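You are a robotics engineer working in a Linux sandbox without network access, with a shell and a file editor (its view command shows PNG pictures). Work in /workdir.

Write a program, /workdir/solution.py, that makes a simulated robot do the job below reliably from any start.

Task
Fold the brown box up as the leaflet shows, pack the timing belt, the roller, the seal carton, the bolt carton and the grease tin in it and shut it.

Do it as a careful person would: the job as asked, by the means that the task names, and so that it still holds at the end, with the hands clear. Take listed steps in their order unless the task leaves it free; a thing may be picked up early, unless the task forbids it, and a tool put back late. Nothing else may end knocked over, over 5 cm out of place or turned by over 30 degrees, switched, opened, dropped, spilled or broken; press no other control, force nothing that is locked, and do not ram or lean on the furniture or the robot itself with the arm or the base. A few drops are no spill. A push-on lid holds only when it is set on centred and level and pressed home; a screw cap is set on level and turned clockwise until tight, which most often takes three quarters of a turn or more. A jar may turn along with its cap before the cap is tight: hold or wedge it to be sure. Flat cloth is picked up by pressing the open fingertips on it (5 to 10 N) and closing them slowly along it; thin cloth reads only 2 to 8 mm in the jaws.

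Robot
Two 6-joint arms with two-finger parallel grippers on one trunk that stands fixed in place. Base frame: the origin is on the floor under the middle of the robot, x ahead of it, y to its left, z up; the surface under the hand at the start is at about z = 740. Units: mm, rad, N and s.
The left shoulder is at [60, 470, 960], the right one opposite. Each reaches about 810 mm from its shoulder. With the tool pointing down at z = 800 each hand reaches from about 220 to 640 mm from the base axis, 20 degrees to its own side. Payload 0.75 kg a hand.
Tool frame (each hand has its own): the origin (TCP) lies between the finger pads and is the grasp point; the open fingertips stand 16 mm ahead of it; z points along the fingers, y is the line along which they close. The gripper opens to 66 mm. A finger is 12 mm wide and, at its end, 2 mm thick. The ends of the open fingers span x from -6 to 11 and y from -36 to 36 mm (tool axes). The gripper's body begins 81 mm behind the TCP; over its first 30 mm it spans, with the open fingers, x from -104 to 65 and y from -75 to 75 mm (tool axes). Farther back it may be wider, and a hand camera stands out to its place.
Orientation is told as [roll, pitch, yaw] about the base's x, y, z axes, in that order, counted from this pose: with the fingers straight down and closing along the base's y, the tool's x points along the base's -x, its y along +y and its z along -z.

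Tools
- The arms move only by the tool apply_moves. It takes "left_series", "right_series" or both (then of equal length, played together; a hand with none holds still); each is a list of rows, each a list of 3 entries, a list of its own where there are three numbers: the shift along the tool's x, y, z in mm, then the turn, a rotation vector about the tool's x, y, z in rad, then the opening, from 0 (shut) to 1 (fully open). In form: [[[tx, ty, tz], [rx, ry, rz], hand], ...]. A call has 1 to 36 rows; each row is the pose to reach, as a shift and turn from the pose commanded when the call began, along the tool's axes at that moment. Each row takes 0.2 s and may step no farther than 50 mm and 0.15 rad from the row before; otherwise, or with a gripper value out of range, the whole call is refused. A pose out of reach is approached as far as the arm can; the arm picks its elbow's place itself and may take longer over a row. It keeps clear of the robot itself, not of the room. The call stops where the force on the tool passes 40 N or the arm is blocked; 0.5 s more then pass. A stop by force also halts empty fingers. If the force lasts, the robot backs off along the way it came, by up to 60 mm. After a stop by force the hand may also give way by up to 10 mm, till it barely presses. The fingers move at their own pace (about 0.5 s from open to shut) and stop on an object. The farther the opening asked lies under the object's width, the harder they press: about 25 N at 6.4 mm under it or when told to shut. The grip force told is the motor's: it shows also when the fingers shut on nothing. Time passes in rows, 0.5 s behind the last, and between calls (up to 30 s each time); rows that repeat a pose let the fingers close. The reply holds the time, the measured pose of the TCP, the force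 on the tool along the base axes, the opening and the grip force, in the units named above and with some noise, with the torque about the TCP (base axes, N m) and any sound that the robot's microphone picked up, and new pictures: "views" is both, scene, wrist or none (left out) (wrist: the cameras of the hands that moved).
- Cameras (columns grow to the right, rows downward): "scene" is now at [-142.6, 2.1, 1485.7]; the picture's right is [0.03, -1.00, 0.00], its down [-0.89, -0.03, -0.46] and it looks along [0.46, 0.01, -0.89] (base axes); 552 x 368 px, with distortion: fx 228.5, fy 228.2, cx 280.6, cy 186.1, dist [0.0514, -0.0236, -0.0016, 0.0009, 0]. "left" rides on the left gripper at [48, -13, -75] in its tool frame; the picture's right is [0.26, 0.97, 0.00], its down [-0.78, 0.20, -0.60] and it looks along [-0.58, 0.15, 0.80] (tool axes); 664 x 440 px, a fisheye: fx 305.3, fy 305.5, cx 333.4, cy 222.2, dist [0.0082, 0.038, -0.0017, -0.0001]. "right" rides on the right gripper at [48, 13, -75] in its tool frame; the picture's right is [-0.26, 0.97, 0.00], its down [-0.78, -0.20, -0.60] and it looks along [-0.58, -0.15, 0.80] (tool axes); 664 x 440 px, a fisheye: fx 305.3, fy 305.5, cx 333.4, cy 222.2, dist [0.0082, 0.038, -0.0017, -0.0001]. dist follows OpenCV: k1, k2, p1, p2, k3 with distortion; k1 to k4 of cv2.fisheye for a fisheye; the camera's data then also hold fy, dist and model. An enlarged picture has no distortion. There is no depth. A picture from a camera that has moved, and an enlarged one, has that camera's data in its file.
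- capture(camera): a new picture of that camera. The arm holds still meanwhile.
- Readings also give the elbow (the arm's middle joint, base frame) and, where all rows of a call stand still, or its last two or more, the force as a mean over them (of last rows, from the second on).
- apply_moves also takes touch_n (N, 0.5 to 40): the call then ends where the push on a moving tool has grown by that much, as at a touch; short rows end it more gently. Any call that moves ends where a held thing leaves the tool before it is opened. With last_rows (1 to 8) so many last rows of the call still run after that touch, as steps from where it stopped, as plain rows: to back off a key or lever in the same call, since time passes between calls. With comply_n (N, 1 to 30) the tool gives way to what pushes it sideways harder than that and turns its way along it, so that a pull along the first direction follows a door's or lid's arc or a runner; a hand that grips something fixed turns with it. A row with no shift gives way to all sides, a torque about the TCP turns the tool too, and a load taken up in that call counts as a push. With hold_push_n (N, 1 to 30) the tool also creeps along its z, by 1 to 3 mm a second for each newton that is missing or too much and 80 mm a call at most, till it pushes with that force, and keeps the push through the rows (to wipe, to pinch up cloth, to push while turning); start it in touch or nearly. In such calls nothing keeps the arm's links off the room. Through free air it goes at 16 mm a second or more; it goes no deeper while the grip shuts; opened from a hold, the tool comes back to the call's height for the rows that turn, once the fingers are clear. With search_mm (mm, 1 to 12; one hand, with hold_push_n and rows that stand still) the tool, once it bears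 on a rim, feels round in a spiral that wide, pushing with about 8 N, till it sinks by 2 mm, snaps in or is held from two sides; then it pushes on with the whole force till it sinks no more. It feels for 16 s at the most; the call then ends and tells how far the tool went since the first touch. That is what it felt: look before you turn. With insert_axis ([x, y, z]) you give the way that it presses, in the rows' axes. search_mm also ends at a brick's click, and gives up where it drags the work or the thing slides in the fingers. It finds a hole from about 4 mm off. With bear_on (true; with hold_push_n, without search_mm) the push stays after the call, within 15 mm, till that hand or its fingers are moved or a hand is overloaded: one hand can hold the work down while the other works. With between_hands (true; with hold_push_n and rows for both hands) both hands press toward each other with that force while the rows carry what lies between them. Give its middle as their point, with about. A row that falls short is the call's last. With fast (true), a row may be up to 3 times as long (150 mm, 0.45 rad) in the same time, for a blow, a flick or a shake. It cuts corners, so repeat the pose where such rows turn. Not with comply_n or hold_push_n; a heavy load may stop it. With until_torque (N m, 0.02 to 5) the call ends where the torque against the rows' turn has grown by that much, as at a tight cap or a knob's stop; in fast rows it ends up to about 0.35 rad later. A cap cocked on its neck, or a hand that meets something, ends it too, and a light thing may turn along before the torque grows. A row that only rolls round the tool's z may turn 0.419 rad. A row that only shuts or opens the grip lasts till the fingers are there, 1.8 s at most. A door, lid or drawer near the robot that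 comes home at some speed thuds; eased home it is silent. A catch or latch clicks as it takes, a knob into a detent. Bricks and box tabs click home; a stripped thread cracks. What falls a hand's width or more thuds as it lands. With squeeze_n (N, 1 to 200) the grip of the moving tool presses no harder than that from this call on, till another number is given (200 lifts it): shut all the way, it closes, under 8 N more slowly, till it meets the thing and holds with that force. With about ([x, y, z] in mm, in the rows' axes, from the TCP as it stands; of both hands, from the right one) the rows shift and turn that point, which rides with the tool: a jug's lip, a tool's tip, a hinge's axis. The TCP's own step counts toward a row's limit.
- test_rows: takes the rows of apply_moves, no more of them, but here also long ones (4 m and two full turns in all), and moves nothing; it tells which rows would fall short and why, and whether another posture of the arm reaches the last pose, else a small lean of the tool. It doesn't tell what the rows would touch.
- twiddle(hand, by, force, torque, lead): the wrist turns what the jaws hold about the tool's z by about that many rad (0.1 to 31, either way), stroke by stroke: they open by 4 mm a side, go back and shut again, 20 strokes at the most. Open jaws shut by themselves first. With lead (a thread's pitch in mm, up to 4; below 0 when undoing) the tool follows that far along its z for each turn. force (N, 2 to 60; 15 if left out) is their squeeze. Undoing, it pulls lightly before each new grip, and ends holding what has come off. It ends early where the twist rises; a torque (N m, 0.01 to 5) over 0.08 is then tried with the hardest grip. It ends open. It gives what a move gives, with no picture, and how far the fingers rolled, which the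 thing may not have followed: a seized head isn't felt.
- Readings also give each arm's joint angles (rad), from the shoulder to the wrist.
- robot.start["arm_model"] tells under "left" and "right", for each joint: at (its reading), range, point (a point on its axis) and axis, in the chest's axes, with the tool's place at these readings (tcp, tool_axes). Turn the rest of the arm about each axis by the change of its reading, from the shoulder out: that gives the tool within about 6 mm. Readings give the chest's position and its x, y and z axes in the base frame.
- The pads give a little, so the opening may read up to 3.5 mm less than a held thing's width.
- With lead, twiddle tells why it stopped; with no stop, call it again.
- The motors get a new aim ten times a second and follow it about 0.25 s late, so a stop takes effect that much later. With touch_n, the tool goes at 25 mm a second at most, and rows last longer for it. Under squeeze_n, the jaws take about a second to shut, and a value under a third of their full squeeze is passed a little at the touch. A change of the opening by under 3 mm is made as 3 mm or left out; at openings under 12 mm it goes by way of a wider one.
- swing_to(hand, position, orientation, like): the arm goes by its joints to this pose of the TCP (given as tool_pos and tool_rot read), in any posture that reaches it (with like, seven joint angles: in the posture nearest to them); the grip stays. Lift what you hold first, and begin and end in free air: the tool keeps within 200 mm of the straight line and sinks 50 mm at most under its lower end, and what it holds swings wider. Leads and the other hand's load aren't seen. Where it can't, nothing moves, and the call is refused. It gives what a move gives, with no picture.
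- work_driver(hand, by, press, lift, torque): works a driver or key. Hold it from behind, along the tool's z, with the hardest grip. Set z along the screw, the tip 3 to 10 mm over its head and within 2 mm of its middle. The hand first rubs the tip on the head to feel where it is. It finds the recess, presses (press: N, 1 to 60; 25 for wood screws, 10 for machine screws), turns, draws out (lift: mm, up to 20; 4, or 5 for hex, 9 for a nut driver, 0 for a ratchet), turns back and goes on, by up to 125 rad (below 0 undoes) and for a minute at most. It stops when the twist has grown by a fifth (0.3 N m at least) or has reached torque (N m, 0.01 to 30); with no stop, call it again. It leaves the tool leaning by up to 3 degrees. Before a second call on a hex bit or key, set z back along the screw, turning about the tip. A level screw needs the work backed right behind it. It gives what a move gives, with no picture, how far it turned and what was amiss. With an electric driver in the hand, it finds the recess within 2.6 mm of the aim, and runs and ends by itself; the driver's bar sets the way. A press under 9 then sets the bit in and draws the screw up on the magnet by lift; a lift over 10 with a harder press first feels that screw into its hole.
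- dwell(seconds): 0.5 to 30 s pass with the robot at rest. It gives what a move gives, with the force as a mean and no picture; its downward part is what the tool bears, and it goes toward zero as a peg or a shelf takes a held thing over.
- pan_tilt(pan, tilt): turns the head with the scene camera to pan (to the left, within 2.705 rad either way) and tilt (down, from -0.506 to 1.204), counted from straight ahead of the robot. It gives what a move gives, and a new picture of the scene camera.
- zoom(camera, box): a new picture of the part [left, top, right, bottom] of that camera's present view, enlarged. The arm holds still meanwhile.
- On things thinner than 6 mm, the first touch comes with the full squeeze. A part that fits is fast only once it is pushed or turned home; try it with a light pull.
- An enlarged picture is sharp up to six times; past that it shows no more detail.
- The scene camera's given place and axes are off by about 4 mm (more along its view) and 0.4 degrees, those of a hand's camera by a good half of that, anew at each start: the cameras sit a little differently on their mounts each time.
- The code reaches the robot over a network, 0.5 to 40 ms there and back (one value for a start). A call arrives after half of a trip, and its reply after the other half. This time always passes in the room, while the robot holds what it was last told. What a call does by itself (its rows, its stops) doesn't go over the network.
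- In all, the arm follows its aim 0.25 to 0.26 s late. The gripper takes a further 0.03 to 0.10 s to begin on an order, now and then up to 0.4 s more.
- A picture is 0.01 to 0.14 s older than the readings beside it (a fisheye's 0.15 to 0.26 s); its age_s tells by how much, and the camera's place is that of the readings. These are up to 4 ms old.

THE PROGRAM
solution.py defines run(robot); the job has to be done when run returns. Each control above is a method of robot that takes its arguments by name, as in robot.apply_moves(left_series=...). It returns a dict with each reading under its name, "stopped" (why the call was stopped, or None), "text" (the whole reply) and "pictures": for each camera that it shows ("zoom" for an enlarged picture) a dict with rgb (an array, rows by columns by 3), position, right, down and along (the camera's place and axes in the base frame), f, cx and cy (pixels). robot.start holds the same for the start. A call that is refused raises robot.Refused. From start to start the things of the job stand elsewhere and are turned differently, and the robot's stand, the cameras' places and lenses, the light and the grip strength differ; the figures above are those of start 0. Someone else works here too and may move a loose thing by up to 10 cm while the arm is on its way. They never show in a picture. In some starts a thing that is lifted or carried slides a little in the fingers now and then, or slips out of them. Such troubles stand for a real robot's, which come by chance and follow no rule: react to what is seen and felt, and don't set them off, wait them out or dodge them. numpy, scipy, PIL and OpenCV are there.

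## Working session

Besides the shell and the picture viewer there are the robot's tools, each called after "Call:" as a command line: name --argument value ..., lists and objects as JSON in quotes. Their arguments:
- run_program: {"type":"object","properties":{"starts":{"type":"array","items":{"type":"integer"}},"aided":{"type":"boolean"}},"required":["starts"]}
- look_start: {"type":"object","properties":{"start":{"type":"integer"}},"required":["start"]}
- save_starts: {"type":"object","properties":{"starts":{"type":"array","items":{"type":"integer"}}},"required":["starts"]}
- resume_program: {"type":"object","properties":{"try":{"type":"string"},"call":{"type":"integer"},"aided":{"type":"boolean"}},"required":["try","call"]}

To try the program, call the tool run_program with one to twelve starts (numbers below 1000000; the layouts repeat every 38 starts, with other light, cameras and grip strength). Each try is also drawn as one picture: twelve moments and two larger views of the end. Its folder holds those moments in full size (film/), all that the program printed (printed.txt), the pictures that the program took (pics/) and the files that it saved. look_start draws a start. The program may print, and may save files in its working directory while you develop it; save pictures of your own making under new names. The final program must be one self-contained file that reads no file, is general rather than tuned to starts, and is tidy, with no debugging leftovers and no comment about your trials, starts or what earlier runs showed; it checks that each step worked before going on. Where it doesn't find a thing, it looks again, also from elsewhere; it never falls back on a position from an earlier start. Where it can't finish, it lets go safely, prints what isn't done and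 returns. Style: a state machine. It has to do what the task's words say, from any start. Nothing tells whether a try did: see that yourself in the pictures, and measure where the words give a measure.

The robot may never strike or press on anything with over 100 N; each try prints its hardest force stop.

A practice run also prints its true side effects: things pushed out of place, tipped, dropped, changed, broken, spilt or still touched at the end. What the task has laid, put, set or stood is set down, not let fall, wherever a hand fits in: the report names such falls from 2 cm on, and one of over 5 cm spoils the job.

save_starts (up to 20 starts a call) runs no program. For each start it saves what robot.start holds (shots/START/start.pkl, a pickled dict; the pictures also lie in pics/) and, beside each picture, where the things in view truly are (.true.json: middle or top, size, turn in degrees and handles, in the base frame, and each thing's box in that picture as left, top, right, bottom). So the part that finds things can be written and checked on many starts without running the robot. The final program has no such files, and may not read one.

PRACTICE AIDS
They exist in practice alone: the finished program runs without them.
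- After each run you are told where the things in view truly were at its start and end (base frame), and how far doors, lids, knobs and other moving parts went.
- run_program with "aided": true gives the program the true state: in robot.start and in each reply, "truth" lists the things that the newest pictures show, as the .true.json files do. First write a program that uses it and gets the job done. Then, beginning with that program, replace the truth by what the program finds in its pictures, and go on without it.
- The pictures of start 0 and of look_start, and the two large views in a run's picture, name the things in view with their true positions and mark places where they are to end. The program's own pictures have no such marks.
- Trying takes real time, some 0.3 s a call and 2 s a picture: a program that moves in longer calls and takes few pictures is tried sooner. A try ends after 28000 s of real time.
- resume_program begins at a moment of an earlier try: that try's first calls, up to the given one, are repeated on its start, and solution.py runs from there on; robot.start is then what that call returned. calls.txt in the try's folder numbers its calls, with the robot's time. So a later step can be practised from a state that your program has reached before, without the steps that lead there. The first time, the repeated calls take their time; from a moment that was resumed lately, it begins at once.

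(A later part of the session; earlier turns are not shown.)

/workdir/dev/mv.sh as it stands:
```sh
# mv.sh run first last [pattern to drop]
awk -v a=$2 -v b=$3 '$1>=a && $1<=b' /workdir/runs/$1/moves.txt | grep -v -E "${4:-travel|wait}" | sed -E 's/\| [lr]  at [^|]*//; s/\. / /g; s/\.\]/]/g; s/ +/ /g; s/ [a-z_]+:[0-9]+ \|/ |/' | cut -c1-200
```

```bash
cd /workdir && sed -n '/== bend the inner wall @call 365/,/== lock the front wall @call 529/p' runs/136_start40/printed.txt | cut -c1-260; sed -n '/def roll_front/,/def lock_front/p' src/p5_skills.py; sed -n '/def sweep/,/^    def /p' src/p5_skills.py;  sed -n '/def peer/,/^    def /p' src/p5_skills.py
```

```text
== bend the inner wall @call 365 t=710
  look30[367] s q=0.99 at [405.9 -61.5   0.1] err [-2.7 -0.7 -0.4] ns=86/78
  look31[370] r q=0.99 at [405.8 -61.5   0.1] err [-2.8 -0.7 -0.4] wt=0/-0 ns=86/78
  look32[382] r q=0.99 at [401.8 -49.9   2.5] err [-4.4  1.3  0.6] wt=9/10
  look33[394] r q=0.99 at [400.2 -38.1   2.3] err [-4.4  3.9  0.8] wt=7/8
  look34[406] r q=0.99 at [395.  -16.6   2.2] err [-5.4  8.2  1.2] wt=17/11
Failed to bend the inner wall: the box has been moved.
== bend the inner wall @call 409 t=794
  look35[410] s q=0.99 at [394.9 -16.7   2.2] err [-5.5  8.1  1.2]
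  drag[417] [399. -60.   0.]
  look36[420] s q=0.99 at [402.  -53.4   0.6] err [-2.6 -0.6 -0.4]
  look37[423] r q=0.99 at [402.  -53.3   0.6] err [-2.6 -0.5 -0.4] wt=16/11
== lock the front wall @call 424 t=831
  look38[426] s q=0.99 at [402.1 -53.5   0.6] err [-2.5 -0.7 -0.4] fw=-0/-0 wt=15/11 iw=0/5
  look39[427] s q=0.99 at [402.1 -53.5   0.7] err [-2.5 -0.7 -0.4]
  look40[434] r q=0.99 at [402.2 -53.7   0.6] err [-2.4 -0.9 -0.4] fw=0/-0 wt=2/11 iw=15/5
  look41[437] r q=0.99 at [402.2 -53.7   0.6] err [-2.6 -0.7 -0.5] wt=3/11 iw=15/5 fs=82/80
  look42[452] r q=0.99 at [402.4 -54.    0.6] err [-2.8 -0.8 -0.5] wt=2/11 iw=14/5 fs=80/74 ns=91/90
  look43[455] r q=0.99 at [402.4 -53.9   0.6] err [-2.8 -0.7 -0.5] fw=0/-0 wt=12/11 iw=4/5
  roll_front[469] w=4.8 wt=9 iw=4 fs=74 ffe=97 fbe=88 ns=90 nbe=88
Failed to lock the front wall: the inner wall did not come down.
== lock the front wall @call 477 t=920
  look44[478] s q=0.98 at [402.1 -53.2   0.6] err [-2.5 -0.8 -0.3] fw=1/0 wt=-5/9 iw=20/4 fs=88/77 ffe=90/83 nfe=90/83
  look45[479] s q=0.99 at [402.2 -53.3   0.6] err [-2.4 -0.9 -0.3] wt=-5/9 iw=20/4 fs=85/77 ffe=90/83 nfe=90/83
  look46[486] r q=0.99 at [402.5 -54.    0.6] err [-2.9 -0.8 -0.4] fw=0/0 wt=1/9 iw=14/4 ffe=89/83 nfe=90/83
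  look47[489] r q=0.99 at [402.5 -54.    0.6] err [-2.9 -0.8 -0.4] wt=1/9 iw=14/4 fs=78/77 ffe=89/83 nfe=90/83
  look48[504] r q=0.99 at [402.8 -54.2   0.6] err [-2.6 -0.8 -0.3] wt=1/9 iw=14/4 ffe=89/83 ns=90/90 nfe=90/83
  look49[507] r q=0.99 at [402.7 -54.4   0.6] err [-2.7 -1.  -0.3] fw=1/0 wt=-0/9 iw=14/4 nfe=90/83
  roll_front[521] w=5.5 wt=9 iw=4 fs=74 ffe=96 fbe=88 ns=90 nbe=88
Failed to lock the front wall: the inner wall did not come down.
== lock the front wall @call 529 t=1004
    def roll_front(self, arm, x):
        """Lift the inner wall's edge and roll the front wall up and over the ears."""
        box, bias = self.bench.box, np.zeros(3)
        start = np.array([box.angles[name] for name in FRONT])

        def way(angles, lean, opening, depth, force, forward):
            turns = np.cumsum(np.maximum(angles, start))
            end = (-HALF_Y, 1.5) + (heading(turns).T * (-1, 1)).T @ (WALL, WALL_TOP, INNER_WALL)
            normal = heading(turns[2])[::-1]
            back = heading(max(turns[2], 113 - lean) if turns[2] < 100 else turns[2]) * (-1, 1)
            y, z = end - 1.5 * normal - depth * back - (np.interp(turns[2], (150, 200), (2, 0)), 0)
            return Way(box.at(x, y, max(z, 3)) + bias, box.tool(EY, -lean * EY), opening,
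                       box.axes @ np.r_[0, force * normal + (forward, 0)])

        stages = [stage for stage in FRONT_ROLL if sum(stage[0]) > start.sum() - 15]
        first = way(start, *stages[0][1:3], 9, 0, 0)
        behind = np.r_[0, -heading(start.sum())[::-1]] if start.sum() > 60 else -EY
        self.approach(arm, Way(first.tip + 12 * box.axes @ behind, first.axes, first.opening), 1, height=60)
        arm.move(first, finger=1, step=8)
        for *stage, trim in stages:
            arm.move(way(*stage), finger=1, step=8, turn=0.06)
            error = way(*stage).tip - arm.tip(1)
            bias += trim * (error - bias) if trim >= 0 else (2 - error[2]) * UP

    def shove_front(self, arm, x):
        """Stand a front wall that has sprung back upright again: one finger pushes it, the other bears on the inner wall."""
        box = self.bench.box
        behind = Way(box.at(x, -140, 26), box.tool(EY, -30 * EY), OPEN)
        self.approach(arm, behind, -1)
        upright = behind._replace(tip=box.at(x, -96, 38), push=4 * box.axes[:, 1])
        arm.move(upright, upright._replace(axes=box.tool(EY), opening=42), finger=-1, step=6, turn=0.06)

    def lock_front(self, arm, x, thumb):
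    def sweep(self, arm, flap, start, top):
        """Push a flap that already stands up a little round its crease with one finger, as far as `top`."""
        box = self.bench.box
        hinge, inward = box.at(*flap.hinge[:2], CARD / 2), box.axes @ flap.inward
        bent, bias = start / 0.68 + 15, np.zeros(3)

        def directions(angle):
            c, s = heading(angle)
            return UP * s - inward * c, UP * c + inward * s

        def way(inner, angle):
            along, normal = directions(angle)
            depth = max(np.interp(angle, (25, 70), (0, flap.depth)), min(start / 3, 6))
            tip = hinge + flap.length * along - 1.5 * normal - depth * directions(max(angle, 85))[0]
            force = 1000 * flap.stiffness * spring(angle, bent) / (flap.length - depth * (angle > 85))
            force += np.interp(angle, (133, 145, 160), (0, 5, 8)) * ('side' in flap.name)
            return Way(tip + bias, box.tool(inner * flap.inward, flap.lean), OPEN,
                       force * normal - along * np.interp(angle, (30, 65), (8, 0)))

        inner = self.finger_for(arm, lambda side: [
            way(side, angle)._replace(tip=way(side, angle).tip + 33 * inward) for angle in (start, 90, top)])
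        first = way(inner, start)
        outside_flap = Way(first.tip - 9 * inward, first.axes, OPEN, rows=2)
        self.approach(arm, Way(outside_flap.tip + 8 * UP, first.axes, OPEN), -inner)
        arm.move(outside_flap, first._replace(push=first.push / 2, rows=3), first._replace(rows=2), finger=-inner)
        angle = start
        for goal in (30, 60, 90, top - 30, top - 12, top - 4, top, top, top):
            if angle <= goal <= top:
                arm.move(*(way(inner, a) for a in np.linspace(angle, goal, int((goal - angle) / 6) + 2)[1:]), finger=-inner)
                angle = goal
                if angle >= 60 and np.linalg.norm(arm.force) < 18:
                    error, (along, normal) = way(inner, angle).tip - bias - arm.tip(-inner), directions(angle)
                    bias += 0.9 * normal * (error @ normal) + 0.3 * along * (error @ along) * (angle >= 90)
        arm.wait(2)
        rest, bent = max(start, spring_back(top)), max(bent, top)
        for goal in np.linspace(top, rest, 3)[1:]:
            bias *= 0.3
            arm.move(*(way(inner, a) for a in np.linspace(angle, goal, 6)[1:]), finger=-inner)
            angle = goal
        clear = way(inner, rest).tip - 12 * inward
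        arm.move(Way(clear, first.axes, OPEN), Way(clear + 50 * UP, first.axes, OPEN), finger=-inner)
        return rest

    def raise_flap(self, arm, flap, least, viewpoint, carried=()):
    def peer(self, arm, y, *loose, height=90):
        """Measure the box with this hand's camera above its middle line. Notices if the box has moved away."""
        box = self.bench.box

        def ways(option):
            side, lean = option
            return [Way(box.at(0, y, height), box.tool(side * EX, -side * lean * EY), OPEN)]

        def near(option):
            q = arm.solve(ways(option)[0])
            return 0 if q is None else -0.1 * np.abs(q - arm.row.joints).max() + 0.002 * option[1]

        arm.travel(ways(self.easiest(arm, product((1, -1), (15, 0, -15)), ways, liking=near))[0],
                   self.bench.solids(box=True))
        self.bench.look(*loose, arm=arm)
        if np.linalg.norm(self.bench.box.origin - box.origin) > 20:
            raise Trouble('the box has been moved')
        return self.bench.box.angles

    def drag(self, goal):
```

View /workdir/runs/136_start40/film.png

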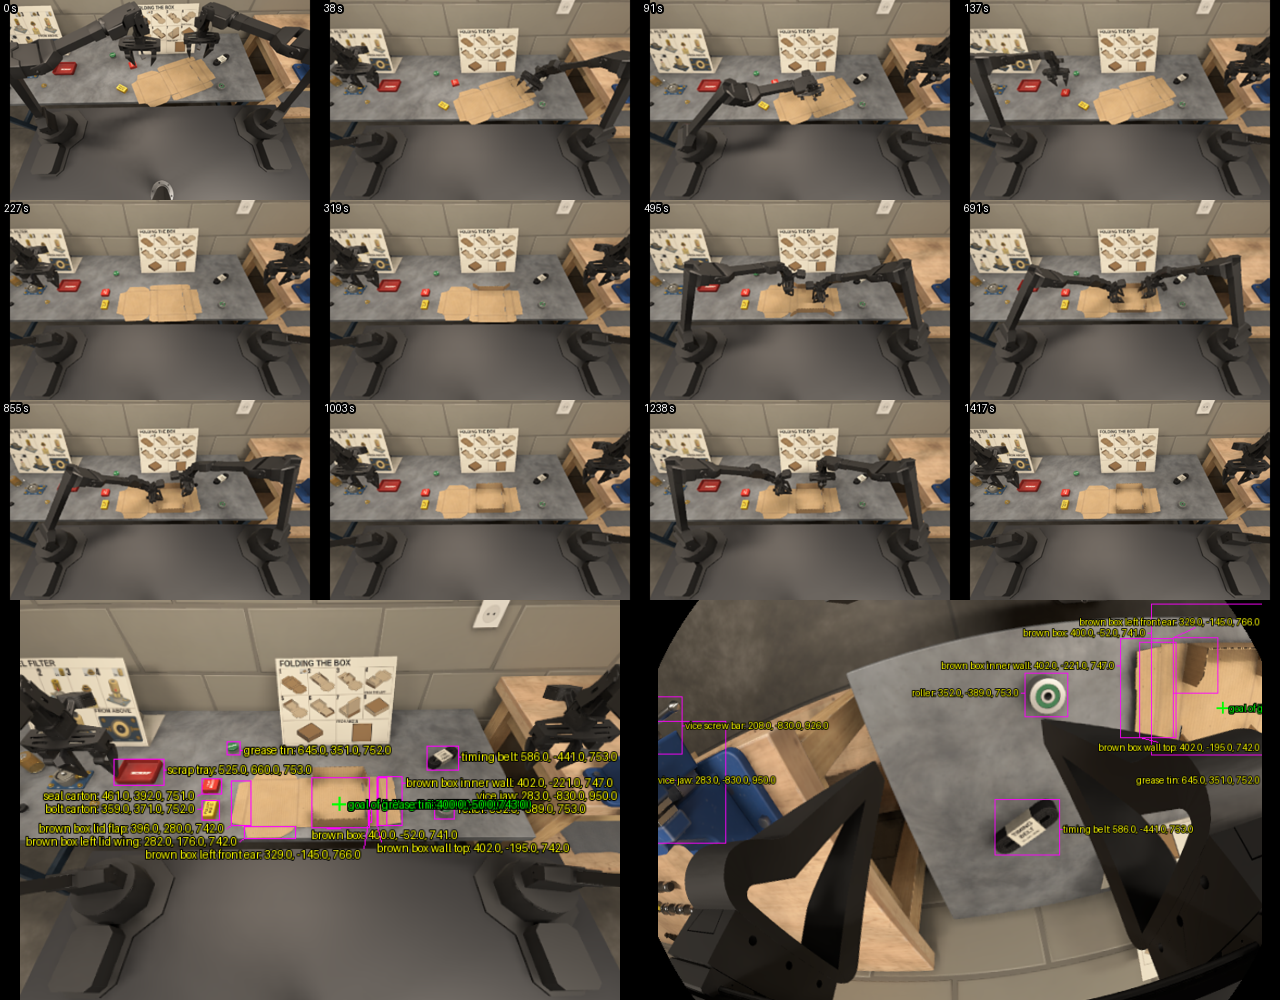

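```bash
cd /workdir && sh dev/mv.sh 136_start40 370 476 | cut -c1-230; grep -n "FRONT_ROLL" -A12 src/p5_skills.py | head -30
```

```text
372 approach:1168 pinch:1309 | r* at [ 391 -228 13] err [-8.4 6.8 0.8] push [0 0 0] F [-0 0 0] w 65.9/66 g 0 # fs=80 ffe=83 fbe=88 ns=78 nfe=84 nbe=89
373 pinch:1311 | r* at [ 391 -228 4] err [-11.5 5.4 0.6] push [ 0 0 -10] F [-4 -1 22] w 65.9/66 g 0 # fs=80 ffe=83 fbe=88 ns=78 nfe=84 nbe=89
374 pinch:1311 | r* at [ 391 -229 5] err [-11 5.8 0.4] push [ 0 0 -10] F [-4 -4 14] w 65.9/66 g 0 # fs=80 ffe=83 fbe=88 ns=78 nfe=84 nbe=89
375 pinch:1316 | r* at [ 391 -225 2] err [-9.7 2.5 1 ] push [ 0 0 -10] F [-2 -4 5] w 59.9/59 g 1 # fs=80 ffe=83 fbe=88 ns=78 nfe=84 nbe=89
376 pinch:1318 | r* at [ 391 -223 2] err [-9.3 0.2 0.5] push [ -0 5 -20] F [ -3 -10 20] w 57.4/49 g 7 # fs=80 ffe=83 fbe=88 ns=78 nfe=84 nbe=89
377 pinch:1326 | r* at [ 391 -217 20] err [-6.6 2.5 1.2] push [ -0 5 -20] F [-0 -7 18] w 50.3/46 g 5 # wt=30 iw=14 fs=80 ffe=83 fbe=88 ns=86 nfe=105 nbe=89
378 pinch:1328 | r* at [ 391 -222 24] err [-5.6 4.6 1 ] push [ 0 0 -12] F [4 4 6] w 65.1/66 g 0 # wt=10 fs=80 ffe=83 fbe=88 ns=86 nfe=104 nbe=89
379 pinch:1330 | r* at [ 391 -227 64] err [-6.8 5.7 -0.5] push [0 0 0] F [ 1 0 -2] w 65.9/66 g 0 # wt=10 fs=80 ffe=83 fbe=88 ns=86 nfe=84 nbe=89
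384 approach:1168 pinch:1309 | r* at [ 394 -217 13] err [-7.6 9.5 1.3] push [0 0 0] F [0 0 2] w 65.9/66 g 0 # wt=8 fs=80 ffe=83 fbe=88 ns=86 nfe=84 nbe=89
385 pinch:1311 | r* at [ 394 -217 4] err [-8.7 8.1 3.4] push [ 0 0 -10] F [-3 -2 22] w 65.9/66 g 0 # fw=-2 wt=4 iw=-3 fs=80 ffe=83 fbe=88 ns=86 nfe=84 nbe=89
386 pinch:1311 | r* at [ 394 -217 5] err [-8.5 8.7 0.3] push [ 0 0 -10] F [-3 -2 11] w 65.9/66 g 0 # wt=4 iw=-4 fs=80 ffe=83 fbe=88 ns=86 nfe=84 nbe=89
387 pinch:1316 | r* at [ 394 -213 3] err [-8.1 4.9 1.3] push [ 0 0 -10] F [-2 -1 10] w 58.1/58 g 1 # wt=4 iw=-4 fs=80 ffe=83 fbe=88 ns=86 nfe=84 nbe=89
388 pinch:1318 | r* at [ 394 -211 3] err [-8.4 4.5 1 ] push [ -0 5 -13] F [-0 -6 12] w 49.2/48 g 2 # wt=4 iw=-3 fs=80 ffe=82 fbe=88 ns=86 nfe=84 nbe=89
389 pinch:1326 | r* at [ 393 -204 19] err [-10.6 8.9 -0.8] push [ -0 5 -13] F [ 1 -5 9] w 43.3/44 g 0 # wt=8 fs=80 ffe=82 fbe=88 ns=90 nfe=108 nbe=89
390 pinch:1328 | r* at [ 394 -211 24] err [-9 9 1.1] push [ 0 0 -12] F [3 4 7] w 65.1/66 g 0 # wt=8 fs=80 ffe=82 fbe=88 ns=90 nfe=108 nbe=89
391 pinch:1330 | r* at [ 394 -216 65] err [-9 8.4 1.2] push [0 0 0] F [-1 -0 -3] w 65.9/66 g 0 # wt=8 fs=80 ffe=82 fbe=88 ns=89 nfe=84 nbe=89
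396 approach:1168 pinch:1309 | r* at [ 392 -205 13] err [-6.2 6.3 1.2] push [0 0 0] F [-1 -0 1] w 65.9/66 g 0 # wt=8 fs=80 ffe=82 fbe=88 ns=89 nfe=84 nbe=89
397 pinch:1311 | r* at [ 392 -205 4] err [-10.1 3.9 0.6] push [ 0 0 -10] F [-2 -1 18] w 65.9/66 g 0 # wt=8 fs=80 ffe=82 fbe=88 ns=89 nfe=84 nbe=89
398 pinch:1311 | r* at [ 392 -206 5] err [-9.8 4.2 0.3] push [ 0 0 -10] F [-4 -4 13] w 65.5/66 g 0 # wt=8 fs=80 ffe=82 fbe=88 ns=89 nfe=84 nbe=89
399 pinch:1316 | r* at [ 392 -202 2] err [-7.9 1.2 0.9] push [ 0 0 -10] F [-2 -5 8] w 58.5/58 g 2 # wt=8 fs=80 ffe=82 fbe=88 ns=89 nfe=84 nbe=89
400 pinch:1318 | r* at [ 392 -200 2] err [-11.3 7.9 0.6] push [ -0 7 -13] F [-2 -8 14] w 50.7/48 g 9 # wt=9 fs=80 ffe=82 fbe=88 ns=89 nfe=84 nbe=89
401 pinch:1326 | r* at [ 391 -192 20] err [-12.2 12.1 1.8] push [ -0 7 -13] F [ 0 -4 12] w 45.1/44 g 7 # wt=30 iw=22 fs=80 ffe=82 fbe=88 ns=92 nfe=101 nbe=89
402 pinch:1328 | r* at [ 392 -198 25] err [-11.3 14.7 1.8] push [ 0 0 -12] F [1 4 5] w 65.9/66 g 0 # wt=11 iw=5 fs=80 ffe=82 fbe=88 ns=92 nfe=101 nbe=89
403 pinch:1330 | r* at [ 392 -204 65] err [-8.5 9.7 0.3] push [0 0 0] F [ 1 -1 -2] w 65.9/66 g 0 # wt=11 iw=5 fs=80 ffe=82 fbe=88 ns=90 nfe=84 nbe=89
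407 withdraw:1191 | r* at [ 398 -184 109] err [-9.2 7.8 0.6] push [0 0 0] F [-0 -0 -3] w 65.9/66 g 0 # wt=11 iw=5 fs=80 ffe=82 fbe=88 ns=90 nfe=84 nbe=89
412 approach:1168 drag:1234 | r* at [396 -42 14] err [-12.9 7.7 2.2] push [0 0 0] F [0 0 1] w 65.9/66 g 0 # wt=11 fs=80 ffe=82 fbe=88 ns=90 nfe=84 nbe=89
414 approach:1168 drag:1234 | l* at [386 218 14] err [ 1.5 -0.5 2.9] push [0 0 0] F [-0 -1 1] w 65.5/66 g 0 # fs=80 ffe=82 ns=90 nfe=84 nbe=89
415 drag:1235 bring:1945 | l* at [386 218 4] err [-3.5 2.5 -0.7] push [ 0 0 -12] F [-2 4 14] w 65.1/66 g 0 | r* at [396 -42 4] err [-14.6 6.2 1.9] push [ 0 0 -12] F [-3 -5 18] w 65.1/66 g 0 # ffe=82 n
416 drag:1257 bring:1945 | l* at [399 175 3] err [-1 -2.3 0.2] push [ 3 -7 -13] F [-4 6 10] w 65.9/66 g 1 | r* at [399 -85 6] err [-12 4.8 -0.1] push [ 0 -5 -12] F [3 7 7] w 65.9/66 g 0 # ffe=82 ns=90
417 drag:1263 bring:1945 | l* at [398 173 74] err [ 1.5 -1.1 1.8] push [0 0 0] F [ 0 1 -2] w 65.5/66 g 0 | r* at [387 -80 76] err [-12.9 7.9 -0.7] push [0 0 0] F [ 1 1 -3] w 65.9/66 g 0 # ffe=82 ns=90
429 approach:1168 hold:1198 | l* at [402 -9 17] err [ 0.2 -0.5 2.9] push [0 0 0] F [-3 3 2] w 8.9/8 g 0 # fs=80 ffe=82 fbe=88 ns=90 nfe=83 nbe=89
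430 bear:547 hold:1199 | l* at [402 -9 7] err [-0.9 1.6 -0.5] push [ 0 0 -16] F [-3 3 16] w 8.9/8 g 0 # fs=80 ffe=82 fbe=88 ns=90 nfe=83 nbe=89
431 bear:549 hold:1199 | l* at [402 -9 7] err [-0.7 1.5 -0.8] push [ 0 0 -26] F [-4 5 31] w 8.9/8 g 0 # fs=80 ffe=82 fbe=88 ns=90 nfe=83 nbe=89
439 approach:1168 sweep:1356 | r* at [ 488 -103 45] err [-6.2 11.7 5.3] push [0 0 0] F [ 0 -1 6] w 65.9/66 g 0 # wt=11 iw=5 fs=76 ffe=82 fbe=88 ns=90 nbe=89
440 sweep:1357 | r* at [ 479 -103 37] err [-0.8 11.8 13.5] push [0 0 0] F [5 2 7] w 65.9/66 g 0 # wt=11 iw=5 fs=80 ffe=82 fbe=88 ns=90 nbe=89
441 sweep:1361 | r* at [ 473 -103 38] err [-3.4 12 13.4] push [-1 -0 0] F [4 2 9] w 65.9/66 g 0 # wt=11 fs=90 ffe=82 fbe=88 ns=90 nfe=83 nbe=89
442 sweep:1361 | r* at [ 475 -103 33] err [ 0.2 12 16.5] push [-2 -0 -0] F [-1 -4 15] w 65.9/66 g 0 # wt=11 iw=5 fs=84 ffe=82 fbe=88 ns=90 nbe=89
443 sweep:1361 | r* at [ 469 -103 29] err [-0.6 12 21 ] push [-2 -0 -0] F [ 4 0 13] w 65.9/66 g 0 # wt=11 fs=92 ffe=82 fbe=88 ns=90 nfe=83 nbe=89
444 sweep:1361 | r* at [ 469 -103 25] err [ 1.2 12.3 24.8] push [-2 -0 -0] F [-2 -5 23] w 65.9/66 g 0 # wt=11 fs=90 ffe=82 fbe=88 ns=90 nfe=83 nbe=89
445 sweep:1361 | r* at [ 469 -103 25] err [ 1.8 12.3 24.8] push [-2 -0 -0] F [-0 -5 23] w 65.9/66 g 0 # wt=11 fs=89 ffe=82 fbe=88 ns=90 nfe=83 nbe=88
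447 sweep:1370 | r* at [ 473 -103 34] err [-1.3 11.6 16.6] push [-1 -0 0] F [-2 -3 14] w 65.9/66 g 0 # wt=11 iw=5 fs=86 ffe=82 fbe=88 ns=90 nbe=88
448 sweep:1370 | r* at [ 479 -103 36] err [-2.1 11.5 14.2] push [0 0 0] F [-1 -3 11] w 65.9/66 g 0 # wt=11 iw=5 fs=80 ffe=82 fbe=88 ns=90 nbe=88
449 sweep:1373 | r* at [ 491 -103 86] err [-9 10.8 -4.6] push [0 0 0] F [ 1 1 -2] w 65.9/66 g 0 # wt=11 fs=74 ffe=82 fbe=88 ns=90 nfe=83 nbe=88
457 approach:1168 roll_front:1452 | r* at [ 450 -255 6] err [-7.5 10.5 3.3] push [0 0 0] F [-2 -0 4] w 0.0/0 g 25 # wt=4 fs=74 ffe=82 fbe=88 ns=90 nbe=88
458 roll_front:1453 | r* at [ 450 -243 6] err [-7.4 9.9 3.4] push [0 0 0] F [-2 0 3] w 0.0/0 g 25 # wt=5 iw=2 fs=74 ffe=82 fbe=88 ns=90 nbe=88
459 roll_front:1455 | r* at [ 449 -237 28] err [-12 15.9 3.3] push [-0 3 1] F [ 2 1 -3] w 0.0/0 g 26 # wt=9 iw=4 fs=74 ffe=82 fbe=88 ns=90 nbe=88
460 roll_front:1455 | r* at [ 449 -217 57] err [-14 19 3.3] push [-0 4 1] F [ 0 1 -3] w 0.0/0 g 26 # wt=9 iw=4 fs=74 ffe=82 fbe=88 ns=90 nbe=88
461 roll_front:1455 | r* at [ 459 -209 66] err [-14.8 17.8 2 ] push [-0 3 0] F [ 0 -1 -3] w 19.6/20 g 0 # wt=9 iw=4 fs=74 ffe=82 fbe=88 ns=90 nbe=88
462 roll_front:1455 | r* at [ 459 -197 62] err [-14.8 17.3 1.1] push [-0 3 -1] F [-3 -1 1] w 50.0/50 g 0 # wt=9 iw=4 fs=74 ffe=82 fbe=88 ns=90 nbe=88
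463 roll_front:1455 | r* at [ 462 -188 58] err [-14.9 17.1 0 ] push [-0 3 -2] F [-3 -2 1] w 65.9/66 g 0 # wt=9 iw=4 fs=74 ffe=82 fbe=88 ns=90 nbe=88
464 roll_front:1455 | r* at [ 464 -176 55] err [-15.8 14.4 -0.9] push [-0 2 -2] F [-1 -2 1] w 65.9/66 g 0 # wt=9 iw=4 fs=74 ffe=82 fbe=88 ns=90 nbe=88
465 roll_front:1455 | r* at [ 465 -164 45] err [-12.6 10.2 -3.9] push [-0 1 -4] F [-3 -2 1] w 65.9/66 g 0 # wt=9 iw=4 fs=74 ffe=82 fbe=88 ns=90 nbe=88
466 roll_front:1455 | r* at [ 465 -157 35] err [-10.9 3.5 -5.6] push [ 0 -2 -5] F [-4 -2 1] w 59.9/58 g 0 # wt=9 iw=4 fs=74 ffe=82 fbe=88 ns=90 nbe=88
467 roll_front:1455 | r* at [ 465 -153 26] err [-8.7 -0 -5.7] push [ 0 -3 -4] F [-2 -3 0] w 43.7/44 g 0 # wt=9 iw=4 fs=74 ffe=82 fbe=88 ns=90 nbe=88
468 roll_front:1455 | r* at [ 465 -153 15] err [-8.8 4.4 -1.1] push [ 0 -2 -2] F [-3 -3 2] w 27.0/27 g 0 # wt=9 iw=4 fs=74 ffe=82 fbe=88 ns=90 nbe=88
469 roll_front:1455 | r* at [ 465 -154 13] err [-15.7 19.1 2.6] push [-0 3 0] F [-4 -3 1] w 4.8/5 g 0 # wt=9 iw=4 fs=74 ffe=97 fbe=88 ns=90 nbe=88
470 lock_front:1474 | r* at [ 448 -138 8] err [-10 8.5 0.9] push [0 0 0] F [-0 0 1] w 27.8/28 g 0 # wt=9 iw=4 fs=76 ffe=89 fbe=88 nfe=83 nbe=88
471 lock_front:1477 | r* at [ 448 -138 8] err [-10.7 8 0.2] push [0 0 0] F [-4 -3 1] w 0.0/0 g 26 # wt=9 iw=4 fs=77 ffe=102 fbe=88 nfe=83 nbe=88
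473 withdraw:1191 | r* at [ 438 -130 90] err [-11.3 8.3 -1.9] push [0 0 0] F [ 1 0 -2] w 0.0/0 g 26 # wt=9 fs=77 ffe=83 fbe=88 ns=90 nfe=83 nbe=88
474 withdraw:1191 | l* at [401 62 90] err [ 1 -0.1 1.4] push [0 0 0] F [ 3 -3 -3] w 20.7/21 g 0 # wt=9 iw=4 fs=77 ffe=83 fbe=88 nfe=83 nbe=88
305:        stages = [stage for stage in FRONT_ROLL if sum(stage[0]) > start.sum() - 15]
306-        first = way(start, *stages[0][1:3], 9, 0, 0)
307-        behind = np.r_[0, -heading(start.sum())[::-1]] if start.sum() > 60 else -EY
308-        self.approach(arm, Way(first.tip + 12 * box.axes @ behind, first.axes, first.opening), 1, height=60)
309-        arm.move(first, finger=1, step=8)
310-        for *stage, trim in stages:
311-            arm.move(way(*stage), finger=1, step=8, turn=0.06)
312-            error = way(*stage).tip - arm.tip(1)
313-            bias += trim * (error - bias) if trim >= 0 else (2 - error[2]) * UP
314-
315-    def shove_front(self, arm, x):
316-        """Stand a front wall that has sprung back upright again: one finger pushes it, the other bears on the inner wall."""
317-        box = self.bench.box
--
453:FRONT_ROLL = (
454-    ((10, 12, 10), 46, 0, 8, 1, 2, 0),
455-    ((24, 15, 22), 46, 0, 8, 2, 2, 0.7),
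456-    ((45, 17, 24), 44, 20, 12, 3, 0, 0),
457-    ((60, 20, 25), 42, 50, 14, 3, 0, 0.7),
458-    ((70, 26, 27), 40, 66, 14, 3, 0, 0.7),
459-    ((75, 36, 33), 35, 66, 14, 3, 0, 0.7),
460-    ((78, 50, 44), 28, 66, 13, 4, 0, 0),
461-    ((80, 64, 54), 17, 58, 11, 5, 0, 0),
462-    ((83, 75, 63), 10, 44, 10, 5, 0, -1),
463-    ((86, 84, 73), 5, 27, 10, 4, 2, -1),
464-    ((90, 90, 90), 0, 5, 12, 0, 3, 0),
465-)
```

```bash
cd /workdir && sed -n 1,175p src/p5_skills.py
```

```text
# ------------------------------------------------------------------------------------------- using the hands

class Hands:
    """Moves that every step needs."""

    def __init__(self, body, bench):
        self.body, self.bench = body, bench
        self.left, self.right = body.arms

    def easiest(self, arm, options, ways, liking=lambda option: 0):
        """The option whose ways the arm takes with the most room to spare."""
        solids = self.bench.solids()
        ease, option = max(((arm.ease(ways(option), solids) + liking(option), option) for option in options),
                           key=lambda entry: entry[0])
        if ease < -0.5:
            raise Trouble(f'the {arm.name} hand cannot get to its work')
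        return option

    def approach(self, arm, way, finger=0, height=70):
        """Go to a pose from straight above."""
        above = Way(np.r_[way.tip[:2], max(way.tip[2], TABLE + height)], way.axes, way.opening)
        arm.travel(above, self.bench.solids(box=True), finger)
        if way.tip[2] < above.tip[2]:
            arm.move(way, finger=finger)

    def lift_off(self, arm, height=80, opening=None):
        """Stop pushing, then rise."""
        tip, opening = arm.tip(), arm.row.opening if opening is None else opening
        arm.move(Way(tip, arm.axes, opening), Way(np.r_[tip[:2], max(tip[2], TABLE + height)], arm.axes, opening),
                 squeeze_n=200)

    def park(self, *arms):
        for arm in arms or self.body.arms:
            rest = Way(np.array([280, -arm.sign * 500, 1020]), FINGERS_DOWN, OPEN)
            if np.linalg.norm(arm.tip() - rest.tip) > 30:
                arm.travel(rest, self.bench.solids(box=self.bench.box is not None))

    def withdraw(self, arm):
        """Let go of whatever the hand touches and back it out of the work."""
        opening = min(OPEN, arm.width + 12) if arm.width > 1.5 else 0
        arm.load = arm.load[:0]
        tip, back = arm.tip(), -arm.axes[:, 2]
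        arm.row = arm.row._replace(opening=opening)
        for way_out in back / max(back[2], 0.5), UP:
            ways = [Way(tip, arm.axes, opening, rows=3), Way(tip + way_out * max(20, TABLE + 90 - tip[2]), arm.axes, opening)]
            if all(arm.solve(way) is not None for way in ways):
                return arm.move(*ways, squeeze_n=200)
        arm.wait(0.6, squeeze_n=200)

    def hold(self, arm, spot, closing, lean, opening, force):
        """Pin the blank to the table with both fingertips at this spot, the wrist leaning along Y."""
        box = self.bench.box
        way = Way(box.at(*spot, 4 + 5 * abs(np.sin(np.radians(lean)))), box.tool(closing, lean * EY), opening)
        self.approach(arm, way._replace(tip=way.tip + 10 * UP))
        arm.bear(way, force)
        if arm.tip()[2] > way.tip[2] + 8:
            raise Trouble(f'the {arm.name} hand came down on something')

    def peer(self, arm, y, *loose, height=90):
        """Measure the box with this hand's camera above its middle line. Notices if the box has moved away."""
        box = self.bench.box

        def ways(option):
            side, lean = option
            return [Way(box.at(0, y, height), box.tool(side * EX, -side * lean * EY), OPEN)]

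        def near(option):
            q = arm.solve(ways(option)[0])
            return 0 if q is None else -0.1 * np.abs(q - arm.row.joints).max() + 0.002 * option[1]

        arm.travel(ways(self.easiest(arm, product((1, -1), (15, 0, -15)), ways, liking=near))[0],
                   self.bench.solids(box=True))
        self.bench.look(*loose, arm=arm)
        if np.linalg.norm(self.bench.box.origin - box.origin) > 20:
            raise Trouble('the box has been moved')
        return self.bench.box.angles

    def drag(self, goal):
        """Slide the blank over the table with the fingertips of both hands, pulling harder until they are there."""
        box, holds = self.bench.box, {}
        poses = [box.changed(share * (goal.place - box.place)) for share in np.linspace(0, 1, 5)]
        for arm, y in (self.right, -25), (self.left, 235):
            def way(pose, option):
                x, closing, lean = option
                return Way(pose.at(x, y, 4), pose.tool(closing * EY, -lean * EX), OPEN)

            option = self.easiest(arm, product((-40, 0, 40), (1, -1), (0, 15)), lambda o: [way(box, o), way(goal, o)],
                                  liking=lambda o: -0.002 * (abs(o[0]) + o[2]))
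            holds[arm] = [way(pose, option) for pose in poses]
            self.approach(arm, holds[arm][0]._replace(tip=holds[arm][0].tip + 10 * UP))
        self.body.play({arm: arm.line([ways[0]._replace(push=-12 * UP)], step=5) for arm, ways in holds.items()})
        if any(arm.tip()[2] > TABLE + 14 for arm in holds):
            raise Trouble('a hand came down on something')
        tips = np.array([[way.tip for way in ways] for ways in holds.values()])
        tips[:, :, 2] = [[arm.tip()[2]] for arm in holds]
        shifts = tips[:, -1] - tips[:, 0]
        targets = shifts + [arm.tip() for arm in holds]

        def pulls(presses):
            return np.stack([sliding_pulls(pose, goal.place - box.place, hands, presses)
                             for pose, hands in zip(poses, tips.swapaxes(0, 1))], 1)

        def slip(presses):
            return (np.linalg.norm(pulls(presses), axis=2).mean(1) / presses).max() + 0.01 * presses.max()

        presses = min((np.array([press, 25 - press]) for press in range(7, 19)), key=slip)
        # A hand that lags while it pushes away from its shoulder digs in, so that part of a pull gets a head start.
        away = np.array([[unit((arm.tip() - arm.shoulder) * (1, 1, 0))] for arm in holds])
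        head_start = 0.15 * away * np.maximum(0, (pulls(presses) * away).sum(2, keepdims=True))
        rows, first = 2 + int(np.linalg.norm(shifts, axis=1).max() / 40), 0
        for friction in np.arange(0.45, 1.05, 0.08):
            pushes = friction * pulls(presses) + head_start - presses[:, None, None] * UP
            self.body.play({arm: arm.line([Way(tip, way.axes, OPEN, push, rows)
                                           for tip, way, push in zip(tips[n], ways, pushes[n])][first:])
                            for n, (arm, ways) in enumerate(holds.items())})
            rows, first = 2, -1
            if ((targets - [arm.tip() for arm in holds]) * shifts).sum() < 1.5 * np.linalg.norm(shifts, axis=1).sum():
                break
        self.body.play({arm: arm.line([Way(arm.tip(), arm.axes, OPEN, -12 * UP, 2), Way(arm.tip(), arm.axes, OPEN, rows=3),
                                       Way(arm.tip() + 70 * UP, arm.axes, OPEN)]) for arm in holds})
        self.bench.move_box(goal.changed(angles=box.angles))


def sliding_pulls(box, motion, hands, presses):
    """The pulls at two hands that keep the blank sliding this way, for a coefficient of friction of 1."""
    feet = np.array([box.at(x, y, 0) for y in (-HALF_Y, HALF_Y, 140, 310) for x in (-HALF_X, HALF_X)])
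    forces = np.array([unit(np.r_[motion[:2], 0] + np.cross(motion[2] * UP, foot - box.origin)) * load
                       for foot, load in zip(feet, np.repeat(presses / 4, 4))])
    span = hands[1] - hands[0]
    couple = np.cross(np.cross(feet - hands.mean(0), forces).sum(0) * UP, span) / (span @ span)
    along = span * (forces.sum(0) @ span) / (span @ span)
    return (forces.sum(0) - along) / 2 + np.array([-couple, couple]) + np.outer(presses / presses.sum(), along)


# A flap that lies flat at first: a point on its crease, the way in from there, its length, the wrist's lean,
# the crease's stiffness in N m per rad, how far below the flap's edge the finger pushes, how far it is overfolded.
Flap = namedtuple('Flap', 'name hinge inward length lean stiffness depth overfold')


class Folding(Hands):
    """Ways of bending the card."""

    def finger_for(self, arm, ways):
        """Which finger (1 or -1) goes on the inner side; the camera is best on the hand's low side."""
        return self.easiest(arm, (1, -1), ways, liking=lambda inner: -0.01 * np.sign(ways(inner)[0].axes[2, 0]))

    def pinch(self, arm, flap, angle, vigour, inset=10, farthest=45):
        """Press one finger down inside the crease, push the other against the flap's edge and roll the edge up."""
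        box = self.bench.box
        anchor, press = box.at(*(flap.hinge + inset * flap.inward)) + 4 * UP, -10 * UP

        def edge(bend):
            c, s = heading(bend)
            return np.array([inset + flap.length * c + 1.5 * s, flap.length * s - 1.5 * c - 1.5])

        def way(inner, tilt, width, under=0):
            axes = rotation(np.cross(UP, box.axes @ flap.inward) * np.radians(tilt)) @ box.tool(inner * flap.inward, flap.lean)
            return Way(anchor - inner * axes[:, 1] * under / 2, axes, width - under, press)

        def middle(way, inner):
            return way._replace(tip=way.tip - inner * way.axes[:, 1] * way.opening / 2)

        inner = self.finger_for(arm, lambda side: [middle(way(side, tilt, 55), side) for tilt in (-2, 20, 45)])
        wide, heights = min(OPEN, inset + flap.length + 8), []
        self.approach(arm, Way(anchor + 12 * UP, way(inner, -6, wide).axes, wide), inner, height=60)
        for finger, probe in (-inner, way(inner, -6, wide)._replace(tip=anchor + 3.5 * UP)), (inner, way(inner, 1, wide)):
            arm.move(probe, probe._replace(rows=2), finger=inner, step=5)
            heights.append(arm.tip(finger)[2])
        level = np.degrees((heights[0] - heights[1]) / wide) - 1
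        up_finger = edge(angle) @ heading(90 + level)
        width = edge(angle) @ heading(level) - 0.087 * up_finger
        arm.move(way(inner, level, wide), way(inner, level, width + 1), finger=inner)
        press = (-13 if angle > 5 else -20) * UP + vigour * box.axes @ flap.inward
        arm.move(way(inner, level, width), way(inner, level, width - 3, 6), finger=inner, squeeze_n=vigour + 4)
        up_finger, stroke = up_finger if angle > 5 else -1, []
```

```bash
cd /workdir && cat dev/dbg.py | cut -c1-260 | head -80; cat dev/mv.sh
```

```text
# ======== debug add-on
import pickle as _pk, glob as _gl, time as _tm, sys as _sys
np.set_printoptions(precision=1, suppress=True, linewidth=200)
_SEEN = {}; _N = [0]; _LOOKS = []; _JOB = []
STOP_AT = None
def _tn(n):
    n = n.replace('near', 'left').replace('far', 'right').replace('wing', 'lid wing')
    return 'brown box ' + ('lid flap' if n == 'flap' else n)
def _short(n): return ''.join(w[0] for w in n.split()) if n not in ('flap','far wing') else {'flap':'flap','far wing':'fwg'}[n]
class _R:
    def __init__(s, r): s.r = r; s.start = r.start; s.Refused = r.Refused; s.now = {}; s.clock = r.start['clock']; s.note(r.start)
    def note(s, rep):
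        s.now = {t['name']: t for t in rep.get('truth', [])}; _SEEN.update(s.now); s.clock = rep.get('clock', s.clock)
    def __getattr__(s, k):
        def call(**kw):
            rep = getattr(s.r, k)(**kw); _N[0] += 1; s.note(rep)
            if k == 'apply_moves' and globals().get('FILM') and _N[0] >= FILM: s.note(s.r.zoom(camera='scene', box=[130, 90, 400, 290])); _N[0] += 1
            if k == 'apply_moves':
                for l in rep['text'].split('\n'):
                    if l.startswith(('stopped', 'heard')) or 'out of reach' in l: print(f'   NOTE[{_N[0]}]', l.replace('; the commanded pose is now the measured one','').replace(' (the readings are from after the stop)','')[:200], _where())
            return rep
        return call
def _where():
    f = _sys._getframe(); out = []
    while f:
        if f.f_code.co_name not in ('_where','call','play','_play','move','run','attempt','_attempt','<module>','_run_code','_run_module_as_main','_w'): out.append(f'{f.f_code.co_name}:{f.f_lineno}')
        f = f.f_back
    return ' '.join(out[:3])
def _true_box(now):
    if 'brown box' not in now: return None
    c = now['brown box']; A = [(0, 0)]; P = [c['centre'][:2]]
    for n, p in (('left side', (-101.5, 0)), ('right side', (101.5, 0)), ('front wall', (0, -91.6)), ('back wall', (0, 91.6))):
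        if 'brown box ' + n in now: A.append(p); P.append(now['brown box ' + n]['pivot'][:2])
    A = np.array(A, float); P = np.array(P, float); a = A - A.mean(0); p = P - P.mean(0); y0 = np.radians(c['yaw'])
    y = np.arctan2((a[:, 0] * p[:, 1] - a[:, 1] * p[:, 0]).sum() + 3000 * np.sin(y0), (a * p).sum() + 3000 * np.cos(y0))
    return np.r_[P.mean(0) - yaw(y)[:2, :2] @ A.mean(0), y]
def _angs(names=None):
    now = _JOB[0].body.robot.now
    return ' '.join(f"{_short(n)}={now[_tn(n)]['now']:.0f}" for n in (names or PANELS) if _tn(n) in now and 'now' in now[_tn(n)] and (names or abs(now[_tn(n)]['now']) > 1.5))
_fit = fit_box; _LAST = {}
def fit_box(views, box, loose=(), bent=()):
    out = _fit(views, box, loose, bent); _LAST.update(views=views, box=box, loose=tuple(loose), bent=tuple(bent), q=out[1]); return out
_look = Bench.look; _vinit = View.__init__
def _vi(s, picture, *a):
    _vinit(s, picture, *a); s.rgb = picture['rgb']; s.gain = None
View.__init__ = _vi
def look(s, *loose, arm=None):
    before = s.box
    try: return _look(s, *loose, arm=arm)
    finally:
        r = s.body.robot; tb = _true_box(_SEEN); b = s.box; k = len(_LOOKS); _LOOKS.append(0)
        tr = {n: _SEEN[_tn(n)]['now'] for n in PANELS if 'now' in _SEEN.get(_tn(n), {})}
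        show = [n for n in PANELS if n in loose or abs(b.angles[n] - tr.get(n, b.angles[n])) > 6]
        print(f'  look{k}[{_N[0]}] {arm.name[0] if arm else "s"} q={_LAST["q"]:.2f} at', b.place * (1, 1, 57.3), 'err', None if tb is None else (b.place - tb) * (1, 1, 57.3),
              *[f'{_short(n)}={b.angles[n]:.0f}/{tr.get(n, np.nan):.0f}' for n in show])
        V = [dict(name=v.name, rgb=cv2.imencode('.png', v.rgb)[1], place=v.place, axes=v.axes, focal=v.focal, centre=v.centre, lens=v.lens, free=cv2.imencode('.png', np.uint8(v.free))[1]) for v in _LAST['views']]
        _pk.dump(dict(views=V, place=before.place, angles=before.angles, loose=loose, bent=_LAST['bent'], true=(tb, tr), got=(b.place, b.angles)), open(f'look{k:03d}.pkl', 'wb'))
Bench.look = look
_spot = Bench.spot
def spot(s, view, names=KINDS, *a, **k):
    found = _spot(s, view, names, *a, **k)
    if len(names) == 1:
        n = list(names)[0]; t = _SEEN.get(n)
        print(f'  spot {view.name[0]}{"K" * bool(k.get("keen"))} {n}', *([f'STANCE{s.items[n].stance}/{t and t.get("tilt")}'] if found and (s.items[n].stance or t and t.get('tilt')) else []), *((s.items[n].foot, None if t is None else np.r_[s.items[n].foot[:2]
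    return found
Bench.spot = spot
def _wrap(cls, name, show):
    f = getattr(cls, name)
    def _w(s, *a, **k):
        out = f(s, *a, **k); print(f'  {name}[{_N[0]}]', show(s, out, *a, **k)); return out
    setattr(cls, name, _w)
_wrap(Carrying, 'plan', lambda s, o, item, goals: (item.name, round(o[0], 2), o[1] and o[1].name, o[2] and tuple(o[2]), o[3] and o[3].foot))
for _n in ('steady', 'swing_lid', 'tuck_flap', 'lift_lid', 'roll_front', 'shove_front', 'lock_front'): _wrap(Folding, _n, lambda s, o, arm, *a, **k: f'w={arm.width:.1f} ' + _angs())
_wrap(Hands, 'drag', lambda s, o, goal: goal.place)
_wrap(Carrying, 'tug', lambda s, o, item, b: item.foot)
_wrap(Bench, 'map_table', lambda s, o: (s.leaflet, s.edge, [(b.centre + b.half * (1, 1, 1))[1].round() for b in s.furniture[-3:-2]], [(b.centre - b.half)[1].round() for b in s.furniture[-2:-1]], {k[:4]: v.foot[:2].round().tolist() for k, v in s.items.items()},
_play0 = Body.play
def _play(s, plans, **o):
# mv.sh run first last [pattern to drop]
awk -v a=$2 -v b=$3 '$1>=a && $1<=b' /workdir/runs/$1/moves.txt | grep -v -E "${4:-travel|wait}" | sed -E 's/\| [lr]  at [^|]*//; s/\. / /g; s/\.\]/]/g; s/ +/ /g; s/ [a-z_]+:[0-9]+ \|/ |/' | cut -c1-200
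```

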